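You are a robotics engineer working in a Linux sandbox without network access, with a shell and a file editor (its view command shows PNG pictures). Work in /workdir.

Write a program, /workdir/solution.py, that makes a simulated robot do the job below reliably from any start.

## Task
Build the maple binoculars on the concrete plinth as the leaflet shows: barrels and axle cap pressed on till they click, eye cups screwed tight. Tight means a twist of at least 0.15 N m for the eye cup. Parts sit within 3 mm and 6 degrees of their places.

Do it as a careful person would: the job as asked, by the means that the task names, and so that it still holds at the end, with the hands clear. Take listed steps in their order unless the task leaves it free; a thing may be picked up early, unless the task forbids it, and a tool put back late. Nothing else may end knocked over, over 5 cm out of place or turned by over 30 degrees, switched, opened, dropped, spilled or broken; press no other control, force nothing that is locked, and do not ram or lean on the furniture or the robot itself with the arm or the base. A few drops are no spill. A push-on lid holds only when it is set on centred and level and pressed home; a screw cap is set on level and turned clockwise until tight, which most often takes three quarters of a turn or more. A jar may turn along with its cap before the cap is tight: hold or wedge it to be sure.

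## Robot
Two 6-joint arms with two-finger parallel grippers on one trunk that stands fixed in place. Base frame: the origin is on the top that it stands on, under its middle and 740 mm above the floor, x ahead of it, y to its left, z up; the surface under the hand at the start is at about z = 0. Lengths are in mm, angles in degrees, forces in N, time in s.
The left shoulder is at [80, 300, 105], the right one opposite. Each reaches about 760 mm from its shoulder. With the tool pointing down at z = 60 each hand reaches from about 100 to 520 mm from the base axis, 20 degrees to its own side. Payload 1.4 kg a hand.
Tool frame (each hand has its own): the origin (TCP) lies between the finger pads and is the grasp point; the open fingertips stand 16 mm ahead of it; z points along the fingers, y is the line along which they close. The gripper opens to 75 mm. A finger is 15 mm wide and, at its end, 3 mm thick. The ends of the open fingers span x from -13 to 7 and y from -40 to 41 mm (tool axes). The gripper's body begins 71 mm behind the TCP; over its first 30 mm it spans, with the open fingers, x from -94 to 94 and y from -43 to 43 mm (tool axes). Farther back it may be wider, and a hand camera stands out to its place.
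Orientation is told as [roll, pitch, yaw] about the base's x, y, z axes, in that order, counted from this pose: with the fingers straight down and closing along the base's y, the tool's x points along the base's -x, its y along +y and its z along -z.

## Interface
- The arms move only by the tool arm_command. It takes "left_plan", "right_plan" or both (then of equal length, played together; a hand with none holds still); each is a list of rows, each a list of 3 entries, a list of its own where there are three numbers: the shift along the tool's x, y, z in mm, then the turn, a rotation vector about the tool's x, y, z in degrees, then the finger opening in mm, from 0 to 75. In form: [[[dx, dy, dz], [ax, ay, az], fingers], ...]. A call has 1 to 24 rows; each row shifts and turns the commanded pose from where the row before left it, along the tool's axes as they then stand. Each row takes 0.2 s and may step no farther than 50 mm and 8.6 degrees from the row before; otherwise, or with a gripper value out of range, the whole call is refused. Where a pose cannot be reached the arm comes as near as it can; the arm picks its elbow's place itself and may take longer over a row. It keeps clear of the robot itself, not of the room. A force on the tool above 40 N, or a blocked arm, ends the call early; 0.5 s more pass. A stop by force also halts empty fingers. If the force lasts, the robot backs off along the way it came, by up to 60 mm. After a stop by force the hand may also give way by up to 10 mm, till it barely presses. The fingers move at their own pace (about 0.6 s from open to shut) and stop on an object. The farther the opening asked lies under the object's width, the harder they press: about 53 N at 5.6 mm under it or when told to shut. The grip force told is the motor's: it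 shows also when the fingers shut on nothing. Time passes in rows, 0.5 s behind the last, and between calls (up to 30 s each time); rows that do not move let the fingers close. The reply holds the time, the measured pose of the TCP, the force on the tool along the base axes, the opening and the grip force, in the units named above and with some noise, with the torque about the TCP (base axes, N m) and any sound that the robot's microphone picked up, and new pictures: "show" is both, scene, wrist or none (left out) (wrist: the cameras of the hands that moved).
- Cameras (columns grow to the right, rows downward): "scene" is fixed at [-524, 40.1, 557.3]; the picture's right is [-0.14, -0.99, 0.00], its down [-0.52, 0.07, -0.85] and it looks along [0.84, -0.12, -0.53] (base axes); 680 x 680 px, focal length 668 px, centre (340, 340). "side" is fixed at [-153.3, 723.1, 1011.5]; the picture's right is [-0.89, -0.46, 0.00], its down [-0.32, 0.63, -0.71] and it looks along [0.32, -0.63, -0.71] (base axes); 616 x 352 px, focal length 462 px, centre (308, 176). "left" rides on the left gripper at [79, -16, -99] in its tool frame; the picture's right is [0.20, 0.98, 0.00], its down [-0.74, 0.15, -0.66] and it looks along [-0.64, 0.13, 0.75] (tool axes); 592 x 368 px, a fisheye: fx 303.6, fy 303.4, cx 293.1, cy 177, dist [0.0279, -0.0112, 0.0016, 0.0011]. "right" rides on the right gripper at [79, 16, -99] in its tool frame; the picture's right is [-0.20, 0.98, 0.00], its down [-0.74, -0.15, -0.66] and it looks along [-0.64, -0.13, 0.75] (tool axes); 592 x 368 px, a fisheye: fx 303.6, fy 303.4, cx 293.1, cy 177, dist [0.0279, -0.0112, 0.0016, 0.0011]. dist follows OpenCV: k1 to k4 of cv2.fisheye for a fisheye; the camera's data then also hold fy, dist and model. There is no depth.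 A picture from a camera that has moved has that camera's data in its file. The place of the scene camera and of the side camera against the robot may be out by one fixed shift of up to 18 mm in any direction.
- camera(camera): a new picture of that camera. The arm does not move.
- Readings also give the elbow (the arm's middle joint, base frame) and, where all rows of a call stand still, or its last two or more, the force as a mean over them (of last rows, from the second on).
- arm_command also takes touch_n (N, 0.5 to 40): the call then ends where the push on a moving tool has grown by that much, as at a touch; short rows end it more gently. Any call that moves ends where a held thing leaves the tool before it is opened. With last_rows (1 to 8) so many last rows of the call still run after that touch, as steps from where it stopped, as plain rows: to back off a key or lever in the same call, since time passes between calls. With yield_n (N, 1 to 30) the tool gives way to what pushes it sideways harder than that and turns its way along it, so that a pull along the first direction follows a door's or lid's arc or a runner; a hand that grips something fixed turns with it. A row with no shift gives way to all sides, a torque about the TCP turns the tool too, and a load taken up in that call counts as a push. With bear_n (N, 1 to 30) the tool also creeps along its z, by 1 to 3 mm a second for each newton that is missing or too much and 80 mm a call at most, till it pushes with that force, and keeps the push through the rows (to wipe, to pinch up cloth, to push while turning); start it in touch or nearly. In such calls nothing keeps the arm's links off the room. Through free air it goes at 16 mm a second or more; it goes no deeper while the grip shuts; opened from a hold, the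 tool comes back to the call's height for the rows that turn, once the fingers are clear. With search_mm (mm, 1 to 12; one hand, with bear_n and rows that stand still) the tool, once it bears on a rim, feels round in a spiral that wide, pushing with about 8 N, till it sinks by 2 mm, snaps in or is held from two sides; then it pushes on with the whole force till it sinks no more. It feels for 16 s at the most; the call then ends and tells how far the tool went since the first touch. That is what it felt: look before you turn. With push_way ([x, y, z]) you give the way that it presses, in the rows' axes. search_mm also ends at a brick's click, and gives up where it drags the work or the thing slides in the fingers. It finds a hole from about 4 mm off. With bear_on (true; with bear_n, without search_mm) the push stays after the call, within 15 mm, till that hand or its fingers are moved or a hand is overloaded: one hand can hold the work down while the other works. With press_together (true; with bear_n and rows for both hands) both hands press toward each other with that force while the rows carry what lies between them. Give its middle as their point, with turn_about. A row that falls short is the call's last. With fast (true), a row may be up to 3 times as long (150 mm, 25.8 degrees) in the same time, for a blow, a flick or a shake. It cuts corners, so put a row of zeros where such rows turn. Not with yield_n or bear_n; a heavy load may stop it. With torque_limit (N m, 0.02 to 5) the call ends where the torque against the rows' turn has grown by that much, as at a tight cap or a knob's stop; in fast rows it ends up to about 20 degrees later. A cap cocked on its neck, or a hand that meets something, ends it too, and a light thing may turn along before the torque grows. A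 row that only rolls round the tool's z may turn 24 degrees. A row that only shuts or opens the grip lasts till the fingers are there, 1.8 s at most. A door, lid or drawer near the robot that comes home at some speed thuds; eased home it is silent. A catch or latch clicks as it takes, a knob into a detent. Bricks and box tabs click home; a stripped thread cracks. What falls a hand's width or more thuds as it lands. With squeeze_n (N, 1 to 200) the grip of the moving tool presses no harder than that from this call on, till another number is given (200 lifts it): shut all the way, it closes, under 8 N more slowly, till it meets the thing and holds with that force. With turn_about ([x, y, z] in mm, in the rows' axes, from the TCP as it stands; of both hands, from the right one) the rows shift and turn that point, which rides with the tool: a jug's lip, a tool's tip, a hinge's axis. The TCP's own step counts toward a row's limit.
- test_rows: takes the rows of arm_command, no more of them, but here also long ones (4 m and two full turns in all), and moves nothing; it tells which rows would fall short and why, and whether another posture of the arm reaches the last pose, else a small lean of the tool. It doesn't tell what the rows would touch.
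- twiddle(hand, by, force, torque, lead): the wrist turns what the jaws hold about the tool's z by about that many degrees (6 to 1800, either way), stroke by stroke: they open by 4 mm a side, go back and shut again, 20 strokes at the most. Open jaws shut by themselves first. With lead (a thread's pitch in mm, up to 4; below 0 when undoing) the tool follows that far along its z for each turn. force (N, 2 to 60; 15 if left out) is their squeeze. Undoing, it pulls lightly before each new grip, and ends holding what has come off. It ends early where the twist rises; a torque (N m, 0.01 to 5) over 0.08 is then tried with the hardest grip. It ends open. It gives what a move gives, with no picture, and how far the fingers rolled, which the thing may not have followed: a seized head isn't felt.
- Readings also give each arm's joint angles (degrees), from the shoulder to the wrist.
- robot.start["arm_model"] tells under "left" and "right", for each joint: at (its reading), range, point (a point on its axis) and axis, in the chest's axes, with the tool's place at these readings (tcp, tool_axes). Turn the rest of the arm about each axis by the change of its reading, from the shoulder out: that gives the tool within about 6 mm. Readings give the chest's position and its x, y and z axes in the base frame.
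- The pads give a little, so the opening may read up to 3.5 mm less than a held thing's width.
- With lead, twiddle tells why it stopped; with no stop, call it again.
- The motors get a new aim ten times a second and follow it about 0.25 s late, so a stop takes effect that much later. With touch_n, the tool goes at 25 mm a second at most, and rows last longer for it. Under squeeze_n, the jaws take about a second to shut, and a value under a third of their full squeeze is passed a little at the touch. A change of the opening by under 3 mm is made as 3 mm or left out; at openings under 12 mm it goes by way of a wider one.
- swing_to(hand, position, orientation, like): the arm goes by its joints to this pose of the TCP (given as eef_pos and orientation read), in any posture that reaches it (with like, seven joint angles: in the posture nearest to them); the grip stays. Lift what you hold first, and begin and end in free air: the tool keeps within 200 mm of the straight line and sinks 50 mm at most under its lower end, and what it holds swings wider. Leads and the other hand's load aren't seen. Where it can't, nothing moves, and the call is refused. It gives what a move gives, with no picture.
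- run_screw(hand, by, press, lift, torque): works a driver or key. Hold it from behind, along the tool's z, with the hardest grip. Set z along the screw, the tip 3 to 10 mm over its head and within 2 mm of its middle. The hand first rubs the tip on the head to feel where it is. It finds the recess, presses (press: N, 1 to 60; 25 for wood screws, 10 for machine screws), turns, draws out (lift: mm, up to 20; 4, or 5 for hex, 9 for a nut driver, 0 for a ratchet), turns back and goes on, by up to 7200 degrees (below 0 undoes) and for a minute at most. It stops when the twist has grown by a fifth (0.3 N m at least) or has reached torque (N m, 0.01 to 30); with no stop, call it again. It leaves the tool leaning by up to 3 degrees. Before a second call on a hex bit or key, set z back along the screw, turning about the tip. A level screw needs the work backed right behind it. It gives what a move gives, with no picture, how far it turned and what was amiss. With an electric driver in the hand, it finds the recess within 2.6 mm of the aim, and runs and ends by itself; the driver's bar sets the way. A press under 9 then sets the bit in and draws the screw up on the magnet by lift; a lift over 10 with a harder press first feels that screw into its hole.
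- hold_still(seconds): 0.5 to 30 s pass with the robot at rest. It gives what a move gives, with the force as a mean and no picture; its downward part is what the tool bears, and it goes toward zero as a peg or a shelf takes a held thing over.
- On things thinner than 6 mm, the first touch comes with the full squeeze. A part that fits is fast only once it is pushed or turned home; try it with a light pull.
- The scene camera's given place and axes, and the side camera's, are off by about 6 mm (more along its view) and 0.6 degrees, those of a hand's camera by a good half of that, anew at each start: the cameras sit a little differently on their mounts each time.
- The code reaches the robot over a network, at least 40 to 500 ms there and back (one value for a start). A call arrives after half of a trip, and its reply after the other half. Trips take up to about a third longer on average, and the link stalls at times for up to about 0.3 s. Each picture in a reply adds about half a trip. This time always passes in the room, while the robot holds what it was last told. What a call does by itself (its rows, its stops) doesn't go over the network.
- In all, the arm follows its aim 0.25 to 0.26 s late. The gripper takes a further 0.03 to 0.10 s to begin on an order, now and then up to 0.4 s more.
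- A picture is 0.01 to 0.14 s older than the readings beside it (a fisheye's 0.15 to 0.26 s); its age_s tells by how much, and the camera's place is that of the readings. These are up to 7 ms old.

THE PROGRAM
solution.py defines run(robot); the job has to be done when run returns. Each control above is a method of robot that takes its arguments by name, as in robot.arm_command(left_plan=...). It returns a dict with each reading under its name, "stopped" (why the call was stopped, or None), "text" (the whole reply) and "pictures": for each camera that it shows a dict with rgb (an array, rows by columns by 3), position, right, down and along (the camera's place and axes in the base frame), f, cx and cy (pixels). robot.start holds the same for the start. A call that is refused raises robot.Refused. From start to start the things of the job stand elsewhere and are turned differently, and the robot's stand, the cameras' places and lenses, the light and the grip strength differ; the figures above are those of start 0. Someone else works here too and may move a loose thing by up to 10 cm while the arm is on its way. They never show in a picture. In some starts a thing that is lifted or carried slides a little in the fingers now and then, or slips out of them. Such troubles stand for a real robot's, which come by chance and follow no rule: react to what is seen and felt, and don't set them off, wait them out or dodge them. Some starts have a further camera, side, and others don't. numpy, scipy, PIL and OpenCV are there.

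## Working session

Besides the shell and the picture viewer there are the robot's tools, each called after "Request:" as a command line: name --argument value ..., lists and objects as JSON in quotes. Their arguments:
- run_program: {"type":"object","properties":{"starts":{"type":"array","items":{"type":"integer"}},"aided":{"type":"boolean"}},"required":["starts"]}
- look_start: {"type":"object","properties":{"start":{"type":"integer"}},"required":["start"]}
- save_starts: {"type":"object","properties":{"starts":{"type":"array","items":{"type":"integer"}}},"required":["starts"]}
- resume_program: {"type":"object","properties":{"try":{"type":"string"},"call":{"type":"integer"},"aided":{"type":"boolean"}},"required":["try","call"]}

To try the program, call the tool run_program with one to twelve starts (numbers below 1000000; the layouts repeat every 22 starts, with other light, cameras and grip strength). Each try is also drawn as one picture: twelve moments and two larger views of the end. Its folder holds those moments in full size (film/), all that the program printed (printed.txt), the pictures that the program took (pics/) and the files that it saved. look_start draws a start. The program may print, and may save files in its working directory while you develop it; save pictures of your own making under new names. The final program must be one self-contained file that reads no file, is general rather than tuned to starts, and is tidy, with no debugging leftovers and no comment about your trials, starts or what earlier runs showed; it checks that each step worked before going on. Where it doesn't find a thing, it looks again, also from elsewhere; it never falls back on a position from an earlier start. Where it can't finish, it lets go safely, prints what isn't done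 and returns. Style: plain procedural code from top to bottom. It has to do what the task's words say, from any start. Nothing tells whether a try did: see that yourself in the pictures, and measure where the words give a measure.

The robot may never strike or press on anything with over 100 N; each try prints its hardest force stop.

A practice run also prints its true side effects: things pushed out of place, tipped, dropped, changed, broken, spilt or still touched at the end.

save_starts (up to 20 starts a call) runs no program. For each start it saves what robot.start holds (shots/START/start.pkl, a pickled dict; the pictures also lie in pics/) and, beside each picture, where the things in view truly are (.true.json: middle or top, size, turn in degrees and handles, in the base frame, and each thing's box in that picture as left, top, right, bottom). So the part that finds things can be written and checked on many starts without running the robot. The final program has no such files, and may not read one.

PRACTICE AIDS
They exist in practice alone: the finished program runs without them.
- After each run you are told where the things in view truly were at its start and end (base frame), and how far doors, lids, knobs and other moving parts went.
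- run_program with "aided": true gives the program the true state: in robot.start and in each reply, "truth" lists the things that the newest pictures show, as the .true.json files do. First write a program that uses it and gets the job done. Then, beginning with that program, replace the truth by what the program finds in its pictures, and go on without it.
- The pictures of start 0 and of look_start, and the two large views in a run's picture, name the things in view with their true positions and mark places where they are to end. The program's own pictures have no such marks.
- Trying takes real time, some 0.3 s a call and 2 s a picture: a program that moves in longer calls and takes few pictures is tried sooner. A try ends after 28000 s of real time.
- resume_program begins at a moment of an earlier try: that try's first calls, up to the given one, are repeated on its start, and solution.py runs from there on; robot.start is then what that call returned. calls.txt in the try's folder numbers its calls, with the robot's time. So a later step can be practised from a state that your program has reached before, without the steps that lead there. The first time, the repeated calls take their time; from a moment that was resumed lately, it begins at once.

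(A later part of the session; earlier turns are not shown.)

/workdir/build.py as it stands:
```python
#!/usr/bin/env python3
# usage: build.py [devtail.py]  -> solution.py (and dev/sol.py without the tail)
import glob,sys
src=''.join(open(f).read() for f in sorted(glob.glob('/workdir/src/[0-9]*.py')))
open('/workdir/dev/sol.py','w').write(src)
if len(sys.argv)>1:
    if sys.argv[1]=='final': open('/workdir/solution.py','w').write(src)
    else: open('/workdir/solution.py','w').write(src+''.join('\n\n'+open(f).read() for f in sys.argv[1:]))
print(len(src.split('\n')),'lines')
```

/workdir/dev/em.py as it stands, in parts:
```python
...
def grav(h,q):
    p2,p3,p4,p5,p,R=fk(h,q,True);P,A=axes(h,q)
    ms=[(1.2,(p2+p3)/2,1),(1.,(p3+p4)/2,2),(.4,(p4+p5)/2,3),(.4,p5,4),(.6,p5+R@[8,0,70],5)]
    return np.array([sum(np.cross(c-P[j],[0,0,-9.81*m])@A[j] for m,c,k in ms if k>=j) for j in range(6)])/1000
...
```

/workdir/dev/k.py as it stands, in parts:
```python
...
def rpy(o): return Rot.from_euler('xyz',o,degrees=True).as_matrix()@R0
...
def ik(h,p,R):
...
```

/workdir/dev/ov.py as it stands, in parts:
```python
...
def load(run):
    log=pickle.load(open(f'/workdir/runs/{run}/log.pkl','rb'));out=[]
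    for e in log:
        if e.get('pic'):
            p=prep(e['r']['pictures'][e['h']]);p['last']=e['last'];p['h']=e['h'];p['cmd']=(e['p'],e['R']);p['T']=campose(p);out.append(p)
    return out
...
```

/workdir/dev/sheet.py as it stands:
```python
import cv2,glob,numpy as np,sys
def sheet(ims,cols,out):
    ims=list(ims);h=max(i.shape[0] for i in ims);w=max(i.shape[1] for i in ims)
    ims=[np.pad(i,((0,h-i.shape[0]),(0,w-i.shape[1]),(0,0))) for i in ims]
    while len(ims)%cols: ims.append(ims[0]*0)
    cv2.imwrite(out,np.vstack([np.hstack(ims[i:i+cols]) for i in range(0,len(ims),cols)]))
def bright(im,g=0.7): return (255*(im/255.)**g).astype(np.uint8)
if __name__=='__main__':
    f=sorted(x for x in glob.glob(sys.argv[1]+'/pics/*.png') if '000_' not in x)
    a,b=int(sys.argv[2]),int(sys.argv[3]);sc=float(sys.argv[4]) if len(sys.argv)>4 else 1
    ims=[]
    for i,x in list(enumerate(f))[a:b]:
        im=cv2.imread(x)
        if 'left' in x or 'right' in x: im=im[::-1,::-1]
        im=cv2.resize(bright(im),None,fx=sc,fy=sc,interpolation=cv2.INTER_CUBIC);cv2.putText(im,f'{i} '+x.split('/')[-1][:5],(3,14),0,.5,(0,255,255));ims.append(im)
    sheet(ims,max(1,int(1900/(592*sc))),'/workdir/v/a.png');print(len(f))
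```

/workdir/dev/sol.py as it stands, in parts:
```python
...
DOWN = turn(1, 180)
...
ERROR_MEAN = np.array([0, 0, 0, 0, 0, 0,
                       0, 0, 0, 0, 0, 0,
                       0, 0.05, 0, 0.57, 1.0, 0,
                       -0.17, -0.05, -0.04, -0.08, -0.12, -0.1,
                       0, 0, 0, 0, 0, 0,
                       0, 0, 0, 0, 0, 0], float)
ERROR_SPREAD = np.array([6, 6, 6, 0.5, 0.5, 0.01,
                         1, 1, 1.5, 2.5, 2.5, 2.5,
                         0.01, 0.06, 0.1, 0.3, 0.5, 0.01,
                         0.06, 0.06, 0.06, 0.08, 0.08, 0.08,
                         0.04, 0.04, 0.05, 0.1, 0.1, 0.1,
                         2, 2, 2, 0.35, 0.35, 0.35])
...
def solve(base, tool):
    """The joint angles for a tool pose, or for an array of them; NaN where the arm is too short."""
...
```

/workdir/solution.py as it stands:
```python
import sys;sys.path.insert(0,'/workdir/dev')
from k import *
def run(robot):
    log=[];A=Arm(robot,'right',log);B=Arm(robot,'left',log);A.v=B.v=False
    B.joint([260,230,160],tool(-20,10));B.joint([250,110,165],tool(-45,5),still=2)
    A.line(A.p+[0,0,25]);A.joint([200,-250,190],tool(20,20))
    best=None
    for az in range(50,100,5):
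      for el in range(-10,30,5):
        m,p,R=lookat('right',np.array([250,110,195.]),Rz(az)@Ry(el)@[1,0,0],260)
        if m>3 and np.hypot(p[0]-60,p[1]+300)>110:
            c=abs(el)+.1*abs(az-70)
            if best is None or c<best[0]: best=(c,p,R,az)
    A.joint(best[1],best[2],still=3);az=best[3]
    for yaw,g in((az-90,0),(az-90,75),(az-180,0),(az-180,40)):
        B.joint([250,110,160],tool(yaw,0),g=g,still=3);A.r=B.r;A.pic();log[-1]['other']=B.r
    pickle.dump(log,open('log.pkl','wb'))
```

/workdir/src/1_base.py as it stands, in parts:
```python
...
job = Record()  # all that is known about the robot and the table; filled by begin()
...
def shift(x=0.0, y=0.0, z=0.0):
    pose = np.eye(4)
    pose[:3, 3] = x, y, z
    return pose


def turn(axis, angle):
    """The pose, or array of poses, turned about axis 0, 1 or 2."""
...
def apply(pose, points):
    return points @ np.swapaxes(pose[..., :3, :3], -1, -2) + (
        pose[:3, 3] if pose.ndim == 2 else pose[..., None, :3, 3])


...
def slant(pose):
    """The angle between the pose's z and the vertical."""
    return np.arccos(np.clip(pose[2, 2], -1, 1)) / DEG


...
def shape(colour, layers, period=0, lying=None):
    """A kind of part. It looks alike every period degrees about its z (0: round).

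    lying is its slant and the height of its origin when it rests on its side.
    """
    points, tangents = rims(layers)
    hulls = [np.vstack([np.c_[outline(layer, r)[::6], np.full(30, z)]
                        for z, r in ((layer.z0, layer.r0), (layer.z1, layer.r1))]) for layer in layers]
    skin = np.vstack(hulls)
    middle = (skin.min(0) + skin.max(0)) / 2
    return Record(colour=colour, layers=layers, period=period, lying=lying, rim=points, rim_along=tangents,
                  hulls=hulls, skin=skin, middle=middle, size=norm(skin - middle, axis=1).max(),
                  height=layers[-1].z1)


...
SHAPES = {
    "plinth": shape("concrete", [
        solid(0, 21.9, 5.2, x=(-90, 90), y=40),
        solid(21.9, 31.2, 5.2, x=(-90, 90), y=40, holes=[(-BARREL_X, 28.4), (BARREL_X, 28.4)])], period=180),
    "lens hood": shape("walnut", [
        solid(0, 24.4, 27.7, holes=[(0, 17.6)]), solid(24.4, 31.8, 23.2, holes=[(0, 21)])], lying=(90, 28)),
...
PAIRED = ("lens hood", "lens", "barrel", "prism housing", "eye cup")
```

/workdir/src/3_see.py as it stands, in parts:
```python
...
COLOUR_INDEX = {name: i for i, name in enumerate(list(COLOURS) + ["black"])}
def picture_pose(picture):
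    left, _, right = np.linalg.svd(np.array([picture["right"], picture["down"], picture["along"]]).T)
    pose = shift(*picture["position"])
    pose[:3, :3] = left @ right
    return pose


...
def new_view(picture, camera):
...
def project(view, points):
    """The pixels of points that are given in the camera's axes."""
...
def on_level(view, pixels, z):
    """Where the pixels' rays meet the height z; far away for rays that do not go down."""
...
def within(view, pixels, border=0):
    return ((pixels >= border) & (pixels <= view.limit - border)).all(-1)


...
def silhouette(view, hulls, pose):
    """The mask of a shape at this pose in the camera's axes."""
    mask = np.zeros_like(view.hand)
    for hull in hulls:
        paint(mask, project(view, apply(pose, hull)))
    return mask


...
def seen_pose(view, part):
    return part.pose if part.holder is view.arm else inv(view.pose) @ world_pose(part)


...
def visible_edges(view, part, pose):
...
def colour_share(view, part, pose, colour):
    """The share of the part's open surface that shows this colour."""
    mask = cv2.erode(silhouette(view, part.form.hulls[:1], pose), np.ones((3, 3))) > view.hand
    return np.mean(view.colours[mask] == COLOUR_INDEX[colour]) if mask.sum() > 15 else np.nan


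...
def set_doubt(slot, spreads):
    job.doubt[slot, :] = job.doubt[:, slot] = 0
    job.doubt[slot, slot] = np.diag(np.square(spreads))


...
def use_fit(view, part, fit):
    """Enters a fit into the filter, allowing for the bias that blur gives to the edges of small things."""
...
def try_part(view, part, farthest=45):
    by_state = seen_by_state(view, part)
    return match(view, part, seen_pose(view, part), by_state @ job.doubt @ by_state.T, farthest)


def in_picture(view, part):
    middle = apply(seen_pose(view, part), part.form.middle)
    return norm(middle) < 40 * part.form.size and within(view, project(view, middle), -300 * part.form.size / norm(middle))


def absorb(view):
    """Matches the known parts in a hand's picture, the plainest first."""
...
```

```bash
cd /workdir; python3 - <<'E'
import re
s=open('src/1_base.py').read()
s=s.replace("""                  hulls=hulls, skin=skin, middle=middle,""","""                  hulls=hulls, body=[hull for hull, layer in zip(hulls, layers) if layer.r0 > 5],
                  skin=skin, middle=middle,""").replace("""size=norm(skin - middle, axis=1).max(),
                  height=layers[-1].z1)""","""size=norm(skin - middle, axis=1).max(), height=layers[-1].z1)""")
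open('src/1_base.py','w').write(s)
s=open('src/3_see.py').read()
s=s.replace("part.form.hulls[:1]","part.form.body")
open('src/3_see.py','w').write(s)
E
cat > src/4_find.py <<'E'


# ---------------------------------------------------------------- finding parts

def named(name):
    return [part for part in job.parts if part.name == name]


def lacking():
    return [name for name in SHAPES if len(named(name)) < (2 if name in PAIRED else 1)]


def add_part(name, pose):
    number = min(set(range(MOST_PARTS)) - {part.number for part in job.parts})
    part = Record(name=name, form=SHAPES[name], pose=pose, number=number, slot=slice(72 + 6 * number, 78 + 6 * number),
                  holder=None, built=False, sightings=0)
    job.parts.append(part)
    level = 0.15 if slant(pose) < 1 else 1.0
    set_doubt(part.slot, [40, 40, level, level, level, 10])
    return part


def forget(part):
    job.parts[:] = [other for other in job.parts if other is not part]
    set_doubt(part.slot, np.zeros(6))


def rests(name):
    """The poses in which a part is looked for, each with the period of its turn about the vertical."""
    form = SHAPES[name]
    found = [(np.eye(4), form.period)]
    if form.lying and (name == "barrel" or name in job.dropped):
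        found.append((shift(z=form.lying[1]) @ turn(1, form.lying[0]), 360))
    return found


def guesses(view, blob, name, blind):
    """The poses of a kind of part that cover a patch of colour best, each with its overlap."""
    form = SHAPES[name]
    rows, columns = np.nonzero(blob)
    centre, to_camera, found = np.array([columns.mean(), rows.mean()]), inv(view.pose), []
    for rest, period in rests(name):
        middle = apply(rest, np.vstack(form.body)).mean(0)
        aim = on_level(view, centre, middle[2])
        if norm(aim - view.pose[:3, 3]) > 30 * form.size:
            continue
        for yaw in range(0, max(period, 1), 12):
            pose = shift(*aim[:2]) @ turn(2, yaw) @ shift(*-middle[:2]) @ rest
            mask = silhouette(view, form.body, to_camera @ pose)
            moments = cv2.moments(mask & ~blind, True)
            if not 0.5 < moments["m00"] / len(rows) < 2:
                continue
            pose[:3, 3] += aim - on_level(view, np.array([moments["m10"], moments["m01"]]) / moments["m00"], middle[2])
            mask = silhouette(view, form.body, to_camera @ pose)
            whole, mask = cv2.countNonZero(mask), mask & ~blind
            if cv2.countNonZero(mask) > 0.6 * whole:
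                found.append((cv2.countNonZero(mask & blob) / cv2.countNonZero(mask | blob), name, pose))
    return sorted(found, key=lambda guess: -guess[0])[:3]


def identify(view, blob, colour, blind):
    """Adds the part that a patch of colour shows, if it plainly shows one that is lacking."""
    found = [guess for name, form in SHAPES.items() if form.colour == colour
             for guess in guesses(view, blob, name, blind) if guess[0] > 0.6]
    if not found or not any(name in lacking() for _, name, _ in found):
        return
    scored = []
    for overlap, name, pose in found:
        part = add_part(name, pose)
        fit = try_part(view, part, farthest=3)
        forget(part)
        if fit and fit.share > 0.55:
            scored.append((overlap + fit.share, name, view.pose @ fit.pose, pose, fit))
    if not scored:
        return
    score, name, _, pose, fit = max(scored, key=lambda entry: entry[0])
    rival = max([entry[0] for entry in scored if entry[1] != name], default=0)
    mask = silhouette(view, SHAPES[name].body, fit.pose)
    around = (cv2.dilate(mask, np.ones((13, 13))) > cv2.dilate(mask, np.ones((7, 7)))) & (blind == 0)
    on_table = around.any() and np.mean(view.colours[around] == COLOUR_INDEX["table"]) > 0.55
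    if name in lacking() and on_table and score > 1.35 and score > rival + 0.12:
        use_fit(view, add_part(name, pose), fit)


def discover(view):
    """Looks in a hand's picture for the parts that are not known yet, the large patches first."""
    blind = view.hand.copy()
    for part in job.parts:
        if in_picture(view, part):
            blind |= cv2.dilate(silhouette(view, part.form.hulls, seen_pose(view, part)), np.ones((5, 5)))
    patches = []
    for colour in {SHAPES[name].colour for name in lacking()}:
        mask = (view.colours == COLOUR_INDEX[colour]).astype(np.uint8) & ~blind
        mask = cv2.morphologyEx(mask, cv2.MORPH_OPEN, np.ones((3, 3)))
        for contour in cv2.findContours(mask, cv2.RETR_EXTERNAL, cv2.CHAIN_APPROX_SIMPLE)[0]:
            if cv2.contourArea(contour) > 50 and within(view, contour[:, 0], 1).mean() > 0.9:
                patches.append((cv2.contourArea(contour), colour, contour))
    for _, colour, contour in sorted(patches, key=lambda patch: -patch[0]):
        blob = cv2.drawContours(np.zeros_like(blind), [contour], 0, 1, -1)
        around = (cv2.dilate(blob, np.ones((13, 13))) > cv2.dilate(blob, np.ones((7, 7)))) & (blind == 0)
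        if around.any() and np.mean(view.colours[around] == COLOUR_INDEX["table"]) > 0.4:
            identify(view, blob, colour, blind)
E
cat > src/9_run.py <<'E'


# ---------------------------------------------------------------- the job

MOST_PARTS = 20


def reading(reply, arm):
    pose = shift(*reply[arm.name + "_eef_pos"])
    roll, pitch, yaw = reply[arm.name + "_orientation"]
    return pose @ turn(2, yaw) @ turn(1, pitch) @ turn(0, roll) @ DOWN


def begin(robot):
    vars(job).clear()
    start = robot.start
    vars(job).update(robot=robot, arms={}, parts=[], fixtures=[], dropped=set(), table_colour={},
                     doubt=np.zeros((72 + 6 * MOST_PARTS,) * 2))
    for i, (name, y) in enumerate((("right", -300), ("left", 300))):
        model = start["arm_model"][name]
        left, _, right = np.linalg.svd(np.array(model["tool_axes"]).T)
        tool = shift(*model["tcp"]) @ shift(z=105.1)
        tool[:3, :3] = left @ right
        arm = Record(name=name, base=shift(60, y), slot=slice(36 * i, 36 * i + 36), error=ERROR_MEAN.copy(),
                     mount=inv(tool) @ picture_pose(start["pictures"][name]), lean=np.zeros(6), width=75.0)
        arm.read = solve(arm.base, reading(start, arm))
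        set_doubt(arm.slot, ERROR_SPREAD)
        job.arms[name] = arm
E
cat > dev/dv.py <<'E'
import sys,pickle,time,json,glob;sys.path.insert(0,'/workdir/dev')
import numpy as np,cv2
from sheet import sheet,bright
np.set_printoptions(precision=2,suppress=True,linewidth=200)
def overlay(S,view,rgb,sc=1.5,crop=None,parts=None):
    im=cv2.resize(bright(rgb[...,::-1]),None,fx=sc,fy=sc,interpolation=cv2.INTER_CUBIC)
    for p in (parts or S.job.parts):
        if p.holder not in (None,view.arm) or not S.in_picture(view,p): continue
        A=S.seen_pose(view,p);P,_=S.visible_edges(view,p,A)
        for u in (S.project(view,S.apply(A,P))+.5)*sc-.5:
            im[min(int(u[1]+.5),im.shape[0]-1),min(int(u[0]+.5),im.shape[1]-1)]=(0,255,255) if p.number in view.seen else (255,0,255)
    for c in cv2.findContours(view.hand,cv2.RETR_LIST,cv2.CHAIN_APPROX_SIMPLE)[0]: cv2.polylines(im,[(c*sc).astype(np.int32)],True,(255,128,0))
    if crop: im=im[int(crop[1]*sc):int(crop[3]*sc),int(crop[0]*sc):int(crop[2]*sc)]
    return np.ascontiguousarray(im[::-1,::-1])
PAL=np.array([(60,140,60),(150,150,150),(200,230,230),(110,190,240),(30,60,130),(0,0,255),(255,80,0),(0,220,255),(0,0,0)],np.uint8)
def cmap(view): return np.ascontiguousarray(PAL[view.colours][::-1,::-1])
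def things(s):
    th={}
    for f in sorted(glob.glob(f'/workdir/shots/{s%22}/pics/*.true.json')):
        for t in json.load(open(f))['things']: th[(t['name'],tuple(t['centre']))]=t
    return list(th.values())
E
cat > /tmp/t1.py <<'E'
import sys;sys.path.insert(0,'/workdir/dev')
from dv import *
import sol as S, k
s=int(sys.argv[1])
st=pickle.load(open(f'/workdir/shots/{s}/start.pkl','rb'))
S.begin(S.Record(start=st));arm=S.job.arms['right'];ims=[]
log=pickle.load(open(f'/workdir/runs/008_start{s}/log.pkl','rb'))
for i,e in enumerate([e for e in log if e.get('pic')]):
    p=e['r']['pictures']['right'];t=time.time()
    arm.read=S.solve(arm.base,S.reading(e['last'],arm));arm.lean=np.clip((k.ik('right',e['p'],e['R'])-arm.read-[0,0,-.3,0,0,0])/[.4,1,.8,1,1,.8],-1,1)
    v=S.new_view(p,'right');t1=time.time();S.absorb(v);t2=time.time();S.discover(v);t3=time.time()
    print(i,'%.2f %.2f %.2f'%(t1-t,t2-t1,t3-t2),len(S.job.parts),' '.join('%s:%.2f'%(q.name[:4],v.seen[q.number].share) for q in S.job.parts if q.number in v.seen))
    if i in(0,1,5): ims+=[overlay(S,v,p['rgb']),cv2.resize(cmap(v),None,fx=1.5,fy=1.5,interpolation=0)]
sheet(ims,2,'/workdir/v/a.png')
print(arm.error.reshape(6,6));print(np.sqrt(np.diag(S.job.doubt))[:36].reshape(6,6))
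for q in S.job.parts: print(q.name,q.pose[:3,3],'%.1f'%S.slant(q.pose),q.sightings)
E
./build.py; python3 /tmp/t1.py 9
```

```text
824 lines
0 0.02 0.00 0.35 8 plin:0.91 barr:0.96 brid:0.96 yoke:0.98 lens:0.95 barr:0.83 eye :0.82 long:0.98
1 0.01 0.04 0.04 8 plin:0.96 barr:0.86 brid:0.96 yoke:0.99 lens:0.96 barr:0.86 eye :0.83 long:0.98
2 0.01 0.04 0.03 8 plin:0.90 barr:0.87 brid:0.95 yoke:0.98 lens:0.97 barr:0.89 eye :0.81 long:0.94
3 0.01 0.04 0.05 8 plin:0.95 barr:0.84 brid:0.96 yoke:0.98 lens:0.96 barr:0.90 eye :0.83 long:0.97
4 0.01 0.04 0.03 8 plin:0.94 barr:0.87 brid:0.94 yoke:0.99 lens:0.96 barr:0.91 eye :0.82 long:1.00
5 0.01 0.04 0.06 8 plin:0.96 barr:0.83 brid:0.94 yoke:0.98 lens:0.95 barr:0.94 eye :0.83 long:0.98
6 0.01 0.04 0.05 8 plin:0.94 barr:0.85 brid:0.95 yoke:0.98 lens:0.95 barr:0.86 eye :0.82 long:0.99
7 0.01 0.04 0.07 8 plin:0.95 barr:0.84 brid:0.94 yoke:0.99 lens:0.97 barr:0.86 eye :0.82 long:0.97
8 0.01 0.03 0.07 8 plin:0.95 barr:0.85 brid:0.95 yoke:0.98 lens:0.95 barr:0.85 eye :0.83 long:0.99
9 0.01 0.04 0.05 8 plin:0.96 barr:0.85 brid:0.93 yoke:0.98 lens:0.94 barr:0.93 eye :0.82 long:0.97
10 0.01 0.04 0.07 8 plin:0.95 barr:0.85 brid:0.95 yoke:0.99 lens:0.95 barr:0.96 eye :0.85 long:0.97
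11 0.01 0.04 0.05 8 plin:0.96 barr:0.85 brid:0.94 yoke:0.97 lens:0.96 barr:0.90 eye :0.83 long:0.99
12 0.01 0.04 0.08 8 plin:0.89 brid:0.87 yoke:0.99 lens:0.78 barr:0.89 eye :0.69 long:0.66
13 0.01 0.04 0.11 10 plin:0.92 barr:0.87 brid:0.91 yoke:0.97 lens:0.94 barr:1.00 eye :0.72 long:0.92 lens:0.63 diop:0.97
14 0.01 0.02 0.12 12 plin:1.00 barr:0.81 brid:0.96 yoke:0.98 diop:0.91 pris:0.85 focu:0.98
15 0.01 0.03 0.02 14 plin:0.96 barr:0.98 yoke:0.88 pris:0.94 lens:0.95 eye :0.67
16 0.01 0.03 0.09 15 barr:0.82 brid:0.96 yoke:0.99 diop:0.95 focu:0.99 pris:0.75
17 0.01 0.03 0.02 15 plin:0.94 brid:0.95 yoke:0.90 pris:0.98 lens:0.94
18 0.01 0.03 0.03 16 plin:0.96 brid:0.93 lens:0.78 pris:0.66 lens:0.73
19 0.01 0.04 0.00 16 plin:0.97 barr:0.73 brid:0.94 yoke:0.99 pris:0.93 focu:0.92 lens:0.80 eye :0.82
20 0.01 0.05 0.00 16 plin:0.97 brid:0.84 yoke:0.93 lens:0.92 pris:0.94 focu:0.97 lens:0.94 eye :0.88 pris:0.55
21 0.01 0.06 0.00 16 plin:0.93 barr:0.68 brid:0.84 yoke:0.96 lens:0.92 barr:0.83 eye :0.70 long:0.78 lens:0.65 diop:0.94 pris:0.93 eye :0.79 lens:0.63
22 0.01 0.05 0.00 16 plin:0.92 barr:1.00 brid:0.90 yoke:0.98 lens:0.94 barr:0.83 eye :0.64 lens:0.66 focu:0.86 lens:0.65
23 0.01 0.04 0.03 16 plin:0.98 barr:0.80 brid:0.94 yoke:0.99 barr:0.82 diop:0.93 pris:0.92 focu:0.96 eye :0.84 pris:0.64
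24 0.01 0.05 0.00 16 plin:0.85 barr:0.85 brid:0.92 yoke:0.99 lens:0.84 eye :0.66 long:0.96 lens:0.72 diop:0.96 focu:0.86
25 0.01 0.05 0.03 16 plin:0.93 barr:0.73 brid:0.93 yoke:0.99 lens:0.94 barr:0.88 eye :0.75 lens:0.72 diop:0.95 pris:0.88 pris:0.65
26 0.01 0.05 0.00 16 plin:0.97 brid:0.88 lens:0.97 eye :0.71 long:0.89 lens:0.64 focu:0.98 lens:0.95 pris:0.56 lens:0.70
27 0.01 0.04 0.00 16 plin:0.91 brid:0.97 yoke:0.99 lens:0.83 pris:0.91 focu:0.96 lens:0.98 lens:0.81
28 0.01 0.05 0.00 16 plin:0.92 barr:0.98 brid:0.74 yoke:0.99 lens:0.87 eye :0.71 lens:0.86 pris:0.86 lens:1.00 lens:0.69
29 0.01 0.06 0.03 16 plin:0.95 barr:0.84 brid:0.91 yoke:1.00 lens:0.97 barr:0.86 eye :0.73 long:0.98 diop:0.89 pris:0.93 eye :0.83 pris:0.60
30 0.01 0.06 0.00 16 plin:0.92 barr:0.74 brid:0.92 yoke:0.97 lens:0.92 eye :0.65 long:0.78 lens:0.65 diop:0.98 pris:0.94 eye :0.77 pris:0.82 lens:0.71
31 0.01 0.04 0.03 16 plin:0.85 barr:0.83 brid:0.97 yoke:0.95 lens:0.78 diop:0.93 pris:0.97 lens:0.78
32 0.01 0.05 0.00 16 plin:0.93 brid:0.84 yoke:0.88 lens:0.86 eye :0.64 lens:0.65 pris:0.93 focu:0.88 lens:0.90 lens:0.71
33 0.01 0.04 0.03 16 plin:0.94 barr:0.97 brid:0.97 yoke:0.99 barr:0.79 diop:0.94 pris:0.88 focu:0.97 eye :0.84 pris:0.52
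34 0.01 0.06 0.03 16 plin:0.95 barr:0.84 brid:0.94 yoke:0.99 lens:0.96 barr:0.82 eye :0.73 long:1.00 diop:0.87 pris:0.93 focu:0.85 eye :0.83 pris:0.65
35 0.01 0.04 0.00 16 plin:0.88 barr:0.65 brid:0.96 yoke:0.99 lens:0.90 pris:0.96 focu:0.98 lens:0.95 pris:0.55 lens:0.80
36 0.01 0.06 0.03 16 plin:0.90 barr:0.79 brid:0.93 yoke:1.00 lens:0.94 barr:0.87 eye :0.83 long:0.99 lens:0.80 pris:0.89 lens:0.89 eye :0.83 lens:0.94
37 0.01 0.05 0.00 16 plin:0.87 barr:0.85 brid:0.92 yoke:0.97 long:0.74 lens:0.70 diop:0.97 pris:0.85 lens:0.72
38 0.01 0.05 0.03 16 plin:0.93 barr:0.84 brid:0.97 yoke:0.98 lens:0.97 barr:0.72 eye :0.80 diop:0.87 pris:0.89 focu:0.98 eye :0.83 pris:0.61
39 0.01 0.05 0.03 16 plin:0.91 barr:0.77 brid:0.88 yoke:0.99 lens:0.94 eye :0.82 diop:0.89 pris:0.89 focu:0.98 lens:0.96 eye :0.74 pris:0.54
40 0.01 0.04 0.00 16 plin:0.90 brid:0.95 yoke:1.00 lens:0.94 barr:0.88 eye :0.74 lens:0.75 focu:0.92 pris:0.61
41 0.01 0.04 0.00 16 plin:0.96 brid:0.94 yoke:1.00 pris:0.92 focu:0.98 lens:0.96 pris:0.73 lens:0.93
42 0.01 0.03 0.00 16 plin:0.95 brid:1.00 yoke:1.00 lens:0.91 pris:0.90 lens:0.91 lens:0.82
43 0.01 0.03 0.00 16 plin:0.94 barr:0.87 brid:0.97 yoke:0.97 pris:0.93 lens:0.89 eye :0.74
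44 0.01 0.05 0.00 16 plin:0.84 barr:0.90 brid:0.92 yoke:0.99 lens:0.95 eye :0.90 long:0.94 lens:0.78 pris:0.83 focu:0.98 pris:0.56
45 0.01 0.04 0.00 16 plin:0.96 brid:0.91 yoke:0.98 lens:0.96 eye :0.70 lens:0.70 focu:0.90 pris:0.51 lens:0.80
46 0.01 0.05 0.00 16 plin:0.95 brid:0.91 yoke:0.93 lens:0.96 eye :0.64 lens:0.71 pris:0.94 focu:0.97 lens:0.94 pris:0.71 lens:0.76
47 0.01 0.04 0.00 16 plin:0.92 barr:0.92 brid:0.96 yoke:0.99 diop:0.90 pris:0.86 lens:0.95 eye :0.80
48 0.01 0.04 0.00 16 plin:0.94 brid:0.92 yoke:0.99 lens:0.94 barr:0.80 eye :0.68 long:0.78 lens:0.68 lens:0.65
49 0.01 0.05 0.03 16 plin:0.92 barr:0.77 brid:0.92 yoke:0.98 lens:0.97 pris:0.90 focu:0.98 lens:0.94 eye :0.74 pris:0.59
50 0.01 0.04 0.00 16 plin:0.90 barr:0.93 brid:0.94 yoke:0.99 lens:0.98 diop:0.84 pris:0.89 focu:0.99 lens:0.94 eye :0.75 lens:1.00
51 0.01 0.03 0.03 17 plin:0.94 barr:0.89 yoke:0.99 lens:1.00 diop:0.94 pris:1.00 pris:0.53 shor:0.95
[[-0.2 -0.1 -2.4  0.  -0.7 -0. ]
 [-0.2 -0.3  0.2  0.3 -0.7  1.8]
 [ 0.   0.1 -0.   0.5  0.9  0. ]
 [-0.2 -0.1 -0.  -0.1 -0.1 -0.1]
 [ 0.  -0.   0.   0.  -0.1 -0. ]
 [-1.8 -0.1 -0.6 -0.   0.3  0. ]]
[[5.1 5.2 0.8 0.1 0.1 0. ]
 [0.6 0.1 0.4 0.2 0.  0.3]
 [0.  0.  0.1 0.1 0.2 0. ]
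 [0.  0.  0.  0.  0.  0. ]
 [0.  0.  0.  0.1 0.  0.1]
 [0.1 0.7 0.4 0.  0.  0.3]]
plinth [ 295.1 -121.9    0. ] 0.2 51
barrel [ 408.6 -320.9   31.2] 100.8 39
bridge [412.4 -15.   -0.1] 0.3 50
yoke [ 412.2 -175.2   -0.1] 0.5 50
lens [279.4  56.8   0.2] 0.6 39
barrel [325.8 361.   31. ] 102.7 25
eye cup [248.2 124.5  -0. ] 0.0 32
long eyepiece [213.4 208.3   0. ] 0.2 24
lens hood [126.7 -10.9   0. ] 0.0 18
dioptre ring [ 493.4 -348.8    0. ] 0.1 18
prism housing [ 262.6 -275.4   -0.3] 0.2 31
focus ring [455.3 117.7   0.1] 0.0 22
lens [ 182.3 -278.9    0.2] 0.2 18
eye cup [ 286.9 -357.1    0. ] 0.0 16
prism housing [430.7 244.3  -0.2] 0.1 19
lens hood [ 133.6 -136.4    0.2] 0.1 18
short eyepiece [ 454.8 -456.8   -0. ] 0.0 1
```

View /workdir/v/a.png

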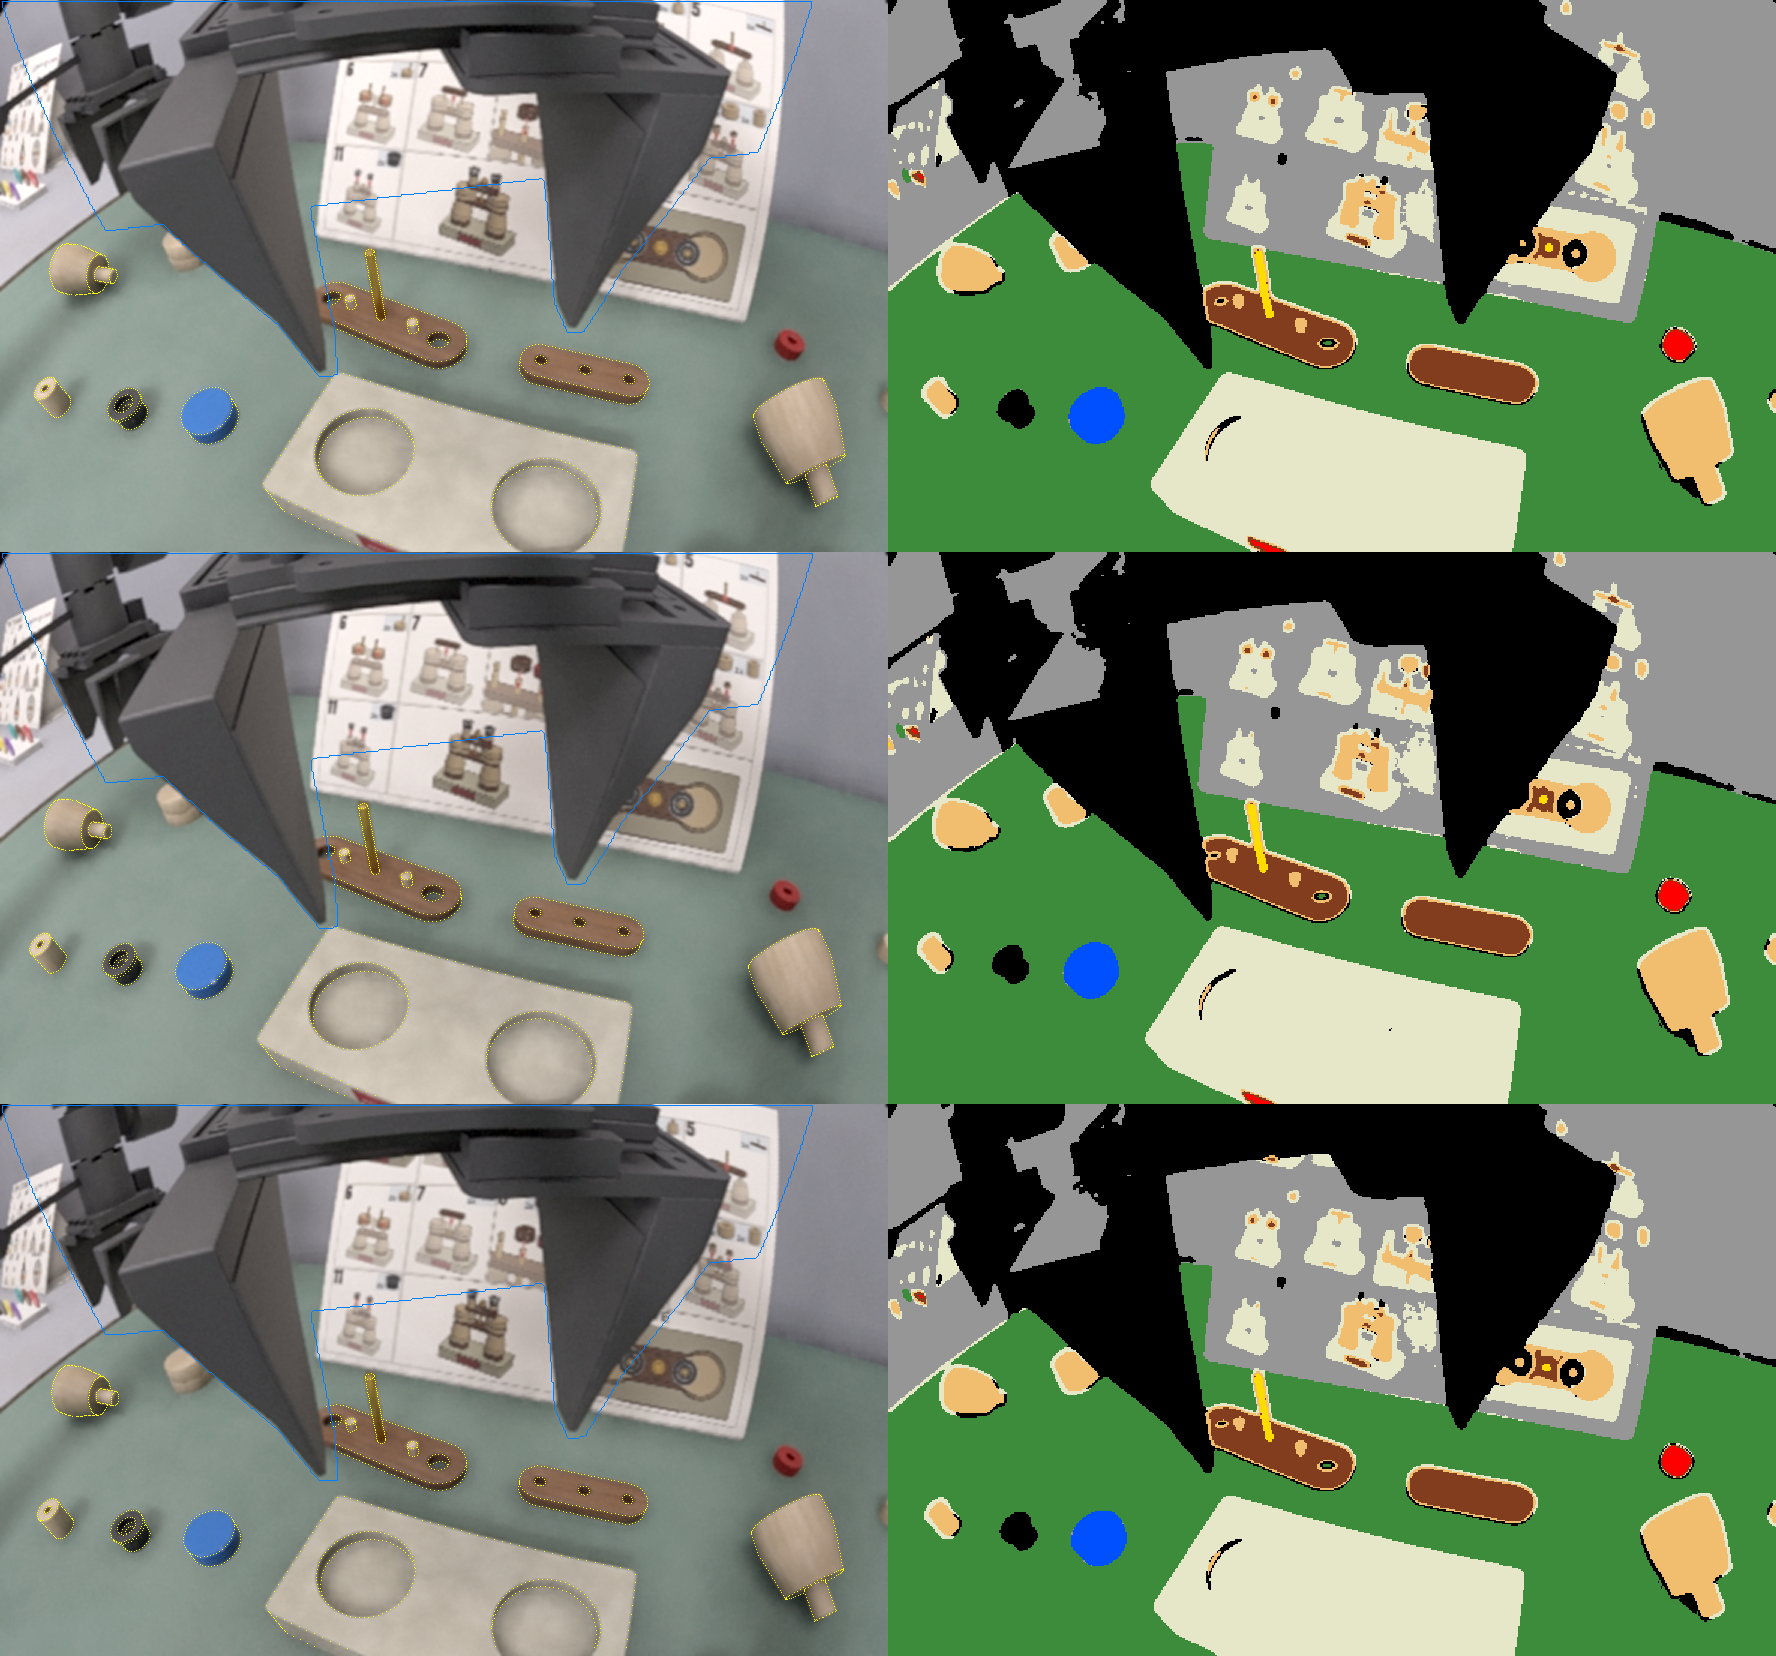

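```bash
cd /workdir; cat dev/jt.py; cat runs/008_start9/solution.py; python3 /tmp/t1.py 18 | tail -42 | cut -c1-170
```

```text
from k import *
np.set_printoptions(precision=2,linewidth=250)
for s in (9,18):
    out=pickle.load(open(f'../runs/008_start{s}/out.pkl','rb'))
    sg=np.array([1,-1,-1,-1,1,1])
    for tag in 'ABC':
        o=[x for x in out if x[0]==tag];C=np.array([x[1] for x in o]);Q=np.array([x[2] for x in o])
        if s==18 and tag!='B': continue
        for j in range(5): print(s,tag,j,' '.join('%3d'%round(10*x) for x in ((C-Q)*sg)[:,j]))
import sys;sys.path.insert(0,'/workdir/dev')
from k import *
def run(robot):
    log=[];A=Arm(robot,'right',log);A.v=False;out=[];rng=np.random.default_rng(0)
    A.joint([380,-300,150],tool(0,15),still=2)
    A.joint([290,-130,170],tool(35,10),still=2)
    q0=ik('right',A.p,A.R)
    def go(q,tag,still=1):
        A.joint(*fk('right',q),still=still);p,R=A.meas();out.append((tag,q.copy(),A.q(),p,R,A.r['right_force'],A.r['right_wrist_torque'],A.r['clock']))
    sg=np.array([1,-1,-1,-1,1,1])
    go(q0-3*sg,'pre');go(q0,'A')
    for k in range(5): go(q0,'A')
    for k in range(24): go(q0+sg*.1*(k+1),'A')
    q=q0+sg*2.4
    for k in range(20): q=q+sg*.35;go(q,'B')
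    for k in range(30): q=q-sg*.35;go(q,'C')
    for j in range(6):
        for s in (1,-1):
            q=q0.copy();q[j]+=5*s;go(q,'pre');go(q0,'D',3);A.pic()
    for k in range(40):
        while True:
            c=np.array([rng.uniform(180,380),rng.uniform(-300,-60),rng.uniform(120,260)])
            az=np.degrees(np.arctan2(-125-c[1]-rng.normal()*60,300-c[0]+rng.normal()*60))
            R=tool(az,rng.uniform(-15,35))@Rx(rng.uniform(-15,15));q=ik('right',c,R)
            if margin('right',c,R)>3 and abs(q[4])<40 and (c+R@CAMP['right'])[2]>150: break
        go(q,'E',3);A.pic()
    pickle.dump(log,open('log.pkl','wb'));pickle.dump(out,open('out.pkl','wb'))
40 0.01 0.04 0.00 18 brid:0.92 pris:0.95 lens:0.94 yoke:0.99 long:0.99 lens:0.70 plin:0.92 eye :0.76
41 0.01 0.04 0.00 18 barr:0.90 brid:0.95 barr:0.87 lens:0.75 axle:0.84 plin:0.97 focu:0.99
42 0.01 0.03 0.00 18 barr:0.97 brid:0.99 lens:0.94 yoke:0.99 eye :1.00 barr:0.85 plin:0.93
43 0.01 0.03 0.00 18 barr:0.90 brid:0.91 yoke:1.00 eye :0.87 barr:0.78 axle:0.89 plin:0.90
44 0.01 0.04 0.00 18 barr:0.99 brid:0.90 pris:0.95 lens:0.96 yoke:1.00 eye :0.83 long:1.00 lens:0.73 plin:0.96 eye :0.78
45 0.01 0.03 0.00 18 brid:0.94 lens:0.98 yoke:0.99 long:0.99 lens:0.68 plin:0.94 eye :0.77
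46 0.01 0.04 0.00 18 brid:0.93 pris:0.91 lens:0.98 yoke:0.96 barr:0.76 lens:0.68 plin:0.89 focu:0.86
47 0.01 0.04 0.00 18 barr:0.82 brid:0.96 yoke:0.98 eye :0.76 diop:0.97 barr:0.87 pris:0.97 axle:0.75 plin:0.99
48 0.01 0.03 0.00 18 brid:0.96 pris:0.98 lens:0.96 yoke:0.99 long:0.88 lens:0.65 plin:0.94 eye :0.79
49 0.01 0.06 0.00 18 barr:0.80 brid:0.94 lens:1.00 yoke:0.90 diop:0.96 long:1.00 barr:0.87 pris:0.96 lens:0.71 lens:0.67 plin:0.96 eye :0.85 focu:0.82
50 0.01 0.05 0.00 18 barr:0.93 lens:0.98 yoke:0.98 eye :0.80 barr:0.90 pris:0.95 lens:0.73 lens:0.72 axle:0.86 plin:0.97 focu:0.88
51 0.01 0.05 0.00 18 barr:0.91 lens:0.98 yoke:1.00 eye :0.84 lens:0.93 shor:0.87 diop:0.97 pris:0.85 lens:0.74 lens:0.74 plin:0.89 eye :0.70
[[ 1.4  0.5 -1.3 -0.1 -0.7 -0. ]
 [-0.7  0.1  0.5 -0.4 -3.1  1.4]
 [ 0.   0.1 -0.   0.5  0.9 -0. ]
 [-0.2 -0.  -0.  -0.1 -0.1 -0.1]
 [ 0.1  0.   0.  -0.  -0.1 -0.1]
 [ 1.3  0.5  1.6  0.2  0.  -0. ]]
[[5.1 5.1 0.8 0.1 0.1 0. ]
 [0.5 0.1 0.4 0.2 0.  0.3]
 [0.  0.  0.1 0.1 0.2 0. ]
 [0.  0.  0.  0.  0.  0. ]
 [0.  0.  0.  0.  0.  0. ]
 [0.1 0.7 0.3 0.  0.  0.3]]
barrel [ 301.  -316.5   30.9] 100.7 44
bridge [448.9  21.4  -0.2] 0.0 49
prism housing [159.  140.    0.2] 0.1 31
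lens [262.5  71.7   0.2] 0.4 39
yoke [ 443.9 -137.1   -0.1] 0.1 50
eye cup [ 457.4 -268.8    0.1] 0.0 37
lens [ 597.  -385.4    0.1] 0.3 26
short eyepiece [ 375.4 -378.    -0. ] 0.1 30
dioptre ring [ 441.5 -375.9    0.1] 0.0 32
long eyepiece [326.  221.2   0. ] 0.2 31
barrel [ 196.3 -286.1   31. ] 100.9 23
prism housing [ 291.8 -423.6   -0.1] 0.1 15
lens hood [413.2 174.8  -0.2] 0.1 29
lens hood [ 400.9 -446.3   -0. ] 0.0 16
axle cap [ 228.2 -375.8    0. ] 0.0 10
plinth [257.6 -87.2  -0. ] 0.1 34
eye cup [387.2 275.7   0. ] 0.0 17
focus ring [485.4 213.8   0. ] 0.0 11
```

```bash
cd /workdir; cat > /tmp/c.py <<'E'
import sys;sys.path.insert(0,'/workdir/dev')
from em import *
for run in('008_start9','008_start18'):
    log=pickle.load(open(f'/workdir/runs/{run}/log.pkl','rb'));Q=[];C=[]
    for e in log:
        if e.get('pic') or e['h']!='right': continue
        h=e['h'];r=e['r'];q=ik(h,np.array(r[h+'_eef_pos']),rpy(r[h+'_orientation']));Q.append(q);C.append(ik(h,e['p'],e['R']))
    Q=np.array(Q);C=np.array(C);G=np.array([grav(h,q) for q in Q]);dQ=np.diff(Q,axis=0);lag=(C-Q)[1:];G=G[1:]
    print(run,len(Q))
    for j in range(6):
        for sg in(1,-1):
            m=dQ[:,j]*sg>2;A=np.c_[np.ones(m.sum()),G[m,j]-G[:,j].mean()];c=np.linalg.lstsq(A,lag[m,j],rcond=1e-6)[0]
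            print(j,sg,m.sum(),'lag %.2f sd %.2f | slope %.2f res %.2f'%(lag[m,j].mean(),lag[m,j].std(),c[1],np.std(lag[m,j]-A@c)),'G range %.2f %.2f'%(G[:,j].min(),G[:,j].max()))
E
python3 /tmp/c.py; cat runs/005_start0/solution.py; head -c 5000 runs/005_start0/printed.txt
```

```text
008_start9 150
0 1 22 lag 0.42 sd 0.23 | slope 0.00 res 0.23 G range 0.00 0.00
0 -1 23 lag -0.09 sd 0.27 | slope 0.00 res 0.27 G range 0.00 0.00
1 1 23 lag 1.16 sd 0.29 | slope 0.13 res 0.23 G range 0.36 7.54
1 -1 14 lag -0.57 sd 0.39 | slope -0.12 res 0.33 G range 0.36 7.54
2 1 17 lag 0.85 sd 0.30 | slope -0.39 res 0.30 G range 4.58 5.17
2 -1 20 lag -1.45 sd 0.25 | slope -0.26 res 0.25 G range 4.58 5.17
3 1 20 lag 0.92 sd 0.24 | slope -0.39 res 0.23 G range -0.12 0.69
3 -1 16 lag -1.11 sd 0.21 | slope -0.24 res 0.20 G range -0.12 0.69
4 1 21 lag 1.26 sd 0.16 | slope -0.19 res 0.16 G range -0.20 0.19
4 -1 21 lag -1.14 sd 0.13 | slope -0.32 res 0.13 G range -0.20 0.19
5 1 21 lag 1.01 sd 0.44 | slope 13.40 res 0.44 G range -0.01 0.01
5 -1 24 lag -0.55 sd 0.29 | slope 7.11 res 0.29 G range -0.01 0.01
008_start18 150
0 1 22 lag 0.31 sd 0.27 | slope 0.00 res 0.27 G range 0.00 0.00
0 -1 23 lag -0.50 sd 0.37 | slope 0.00 res 0.37 G range 0.00 0.00
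1 1 23 lag 1.02 sd 0.31 | slope 0.06 res 0.29 G range 0.36 7.57
1 -1 14 lag -0.65 sd 0.43 | slope -0.17 res 0.29 G range 0.36 7.57
2 1 18 lag 1.00 sd 0.28 | slope 0.22 res 0.28 G range 4.58 5.15
2 -1 20 lag -1.38 sd 0.37 | slope 0.95 res 0.34 G range 4.58 5.15
3 1 20 lag 1.32 sd 0.25 | slope -0.24 res 0.25 G range -0.12 0.68
3 -1 16 lag -1.48 sd 0.23 | slope -0.21 res 0.23 G range -0.12 0.68
4 1 21 lag 0.94 sd 0.19 | slope -0.75 res 0.18 G range -0.21 0.19
4 -1 21 lag -1.02 sd 0.19 | slope 0.19 res 0.19 G range -0.21 0.19
5 1 21 lag 0.92 sd 0.43 | slope 11.85 res 0.42 G range -0.01 0.01
5 -1 24 lag -0.87 sd 0.34 | slope 18.40 res 0.32 G range -0.01 0.01
import sys;sys.path.insert(0,'/workdir/dev')
from k import *
def plan():
    e=np.array([.747,-.665,0]);nh=np.array([-.665,-.747,0]);a=np.radians(35)
    up=-nh*np.sin(a)+np.array([0,0,np.cos(a)]);n=nh*np.cos(a)+np.array([0,0,np.sin(a)])
    o=np.array([292,81,0.]);out=[]
    for v,us in((225,(350,260,170,70)),(135,(70,170,260,350)),(55,(340,220,90))):
        for u in us:
            c=[]
            for dz in np.arange(-.4,.9,.1):
              for de in np.arange(-.4,.45,.1):
                al=-n+[0,0,dz]+de*e
                m,p,R=lookat('right',o+e*u+up*v,al,170,rolls=(0,-20,20))
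                cam=p+R@CAMP['right']
                if m>3 and cam[2]>110 and p[2]>75 and (p-o)@n>40: c.append((np.hypot(dz,de),p,R))
            if c: b=min(c,key=lambda x:x[0]);out.append(b[1:]);print(u,v,round(b[0],2),b[1],torpy(b[2]))
    return out
def run(robot):
    log=[];A=Arm(robot,'right',log);A.v=False
    A.line(A.p+[0,0,25]);A.joint(A.p+[0,0,60],rpy([0,-30,0]))
    for p,R in plan():
            A.joint(p,R,still=2);A.pic()
    pickle.dump(log,open('log.pkl','wb'))
70 135 0.1 [367.   68.9 131.5] [ 14.  -15.   37.5]
170 135 0.0 [446.9  -2.8 131.6] [-18.6  -8.3  74.7]
260 135 0.1 [513.  -63.9 128.4] [-20.9 -12.7  75.2]
350 135 0.2 [ 579.2 -124.9  124.6] [-23.5 -17.6  75.8]
```

```bash
cd /workdir/dev; python3 jt.py
```

```text
9 A 0   7   7   7   7   7   7   7   7   6   7   7   4   5   6   4   4   5   6   5   6   7   7   6   5   5   6   5   6   7   5
9 A 1   9   9   9   9   9   9  10  11  12  12  13  13  14  15  14  15  12  13  13  12  13  14  14  15  16  16  15  16  15  13
9 A 2  19  19  19  18  18  18  14  15  13  11  10  10   9   9  10  11  12  11  11  11  12  12  13  14  13  10  10  11  12  13
9 A 3   9   8   8   8   8   8   9  10  11  12  13  12  13  13  11  12  12  13  11   9  10  11  10  10  11  12  12  10  10   9
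9 A 4  15  14  14  14  14  14  13  11  10  11  12  11  12  13  10  11  12  13  10  11  12  13  13  10  10  11  12  13  14  10
9 B 0   5   7   5   7   5   6   5   5   5   6   5   5   6   6   4   7   5   8   7   8
9 B 1  12  12  10  14  14  14  13  13  12  11  12  14  11  13  14   9  12  11  14  12
9 B 2  15  17  17  16  13  14  13  13  15  16  11  10  13  14   9  13  15  14  10  14
9 B 3  10   9   8  11  12  11  10  12  10  10  11  13  11  13  14  12  10  11  14  11
9 B 4  13  13  14  14  12  11  13  10  11  13  14  13  16  12  12  14  11  13  14  15
9 C 0   3   2   0  -3  -3  -2  -4  -6  -5  -4  -6  -4  -5  -7  -5  -3  -5  -3  -5  -5  -5  -3  -5  -6  -4  -3  -3  -3  -3  -4
9 C 1   8   5   1  -2  -6  -9 -11 -11 -12 -13 -11 -12 -11  -9 -13 -12 -15 -13 -13 -13 -11 -11 -12  -9 -12 -12 -14 -10 -12 -13
9 C 2  10   7   3   0  -4  -5  -8  -6  -6  -2  -6  -7  -9  -9  -6  -7  -4  -6  -7  -7  -8  -4  -6  -8  -9  -5  -7  -9  -7  -7
9 C 3   7   5   1  -2  -6  -9 -11 -12 -13 -15 -13 -13 -11  -8 -11 -11 -12 -11 -11 -11  -8  -9 -10  -8 -11 -10 -13  -8 -10  -9
9 C 4  10   7   4   0  -2  -5  -8 -12 -12 -12 -12 -11 -11 -14 -10 -10 -12 -10 -11 -14 -12 -11 -12 -14 -13 -11 -11 -11 -11 -13
18 B 0   2   5   3   5   5   4   3   5   6   5   4   7   5   8   8   6   8   8   8   9
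18 B 1  12  15  14  13  13  15  13  15  11  15  14  13  12  14   9   9  11  13  11  13
18 B 2  15  12  12  14  12  10  10  13  15  11  13  13  14  14  16  18  17  13  12  14
18 B 3  14  16  15  14  13  16  17  17  14  16  15  16  17  16  11  12  12  16  14  14
18 B 4   7  10   7   9  11   7   7   7  11   9   9  11  10  12  12   9  12  10  12  12
```

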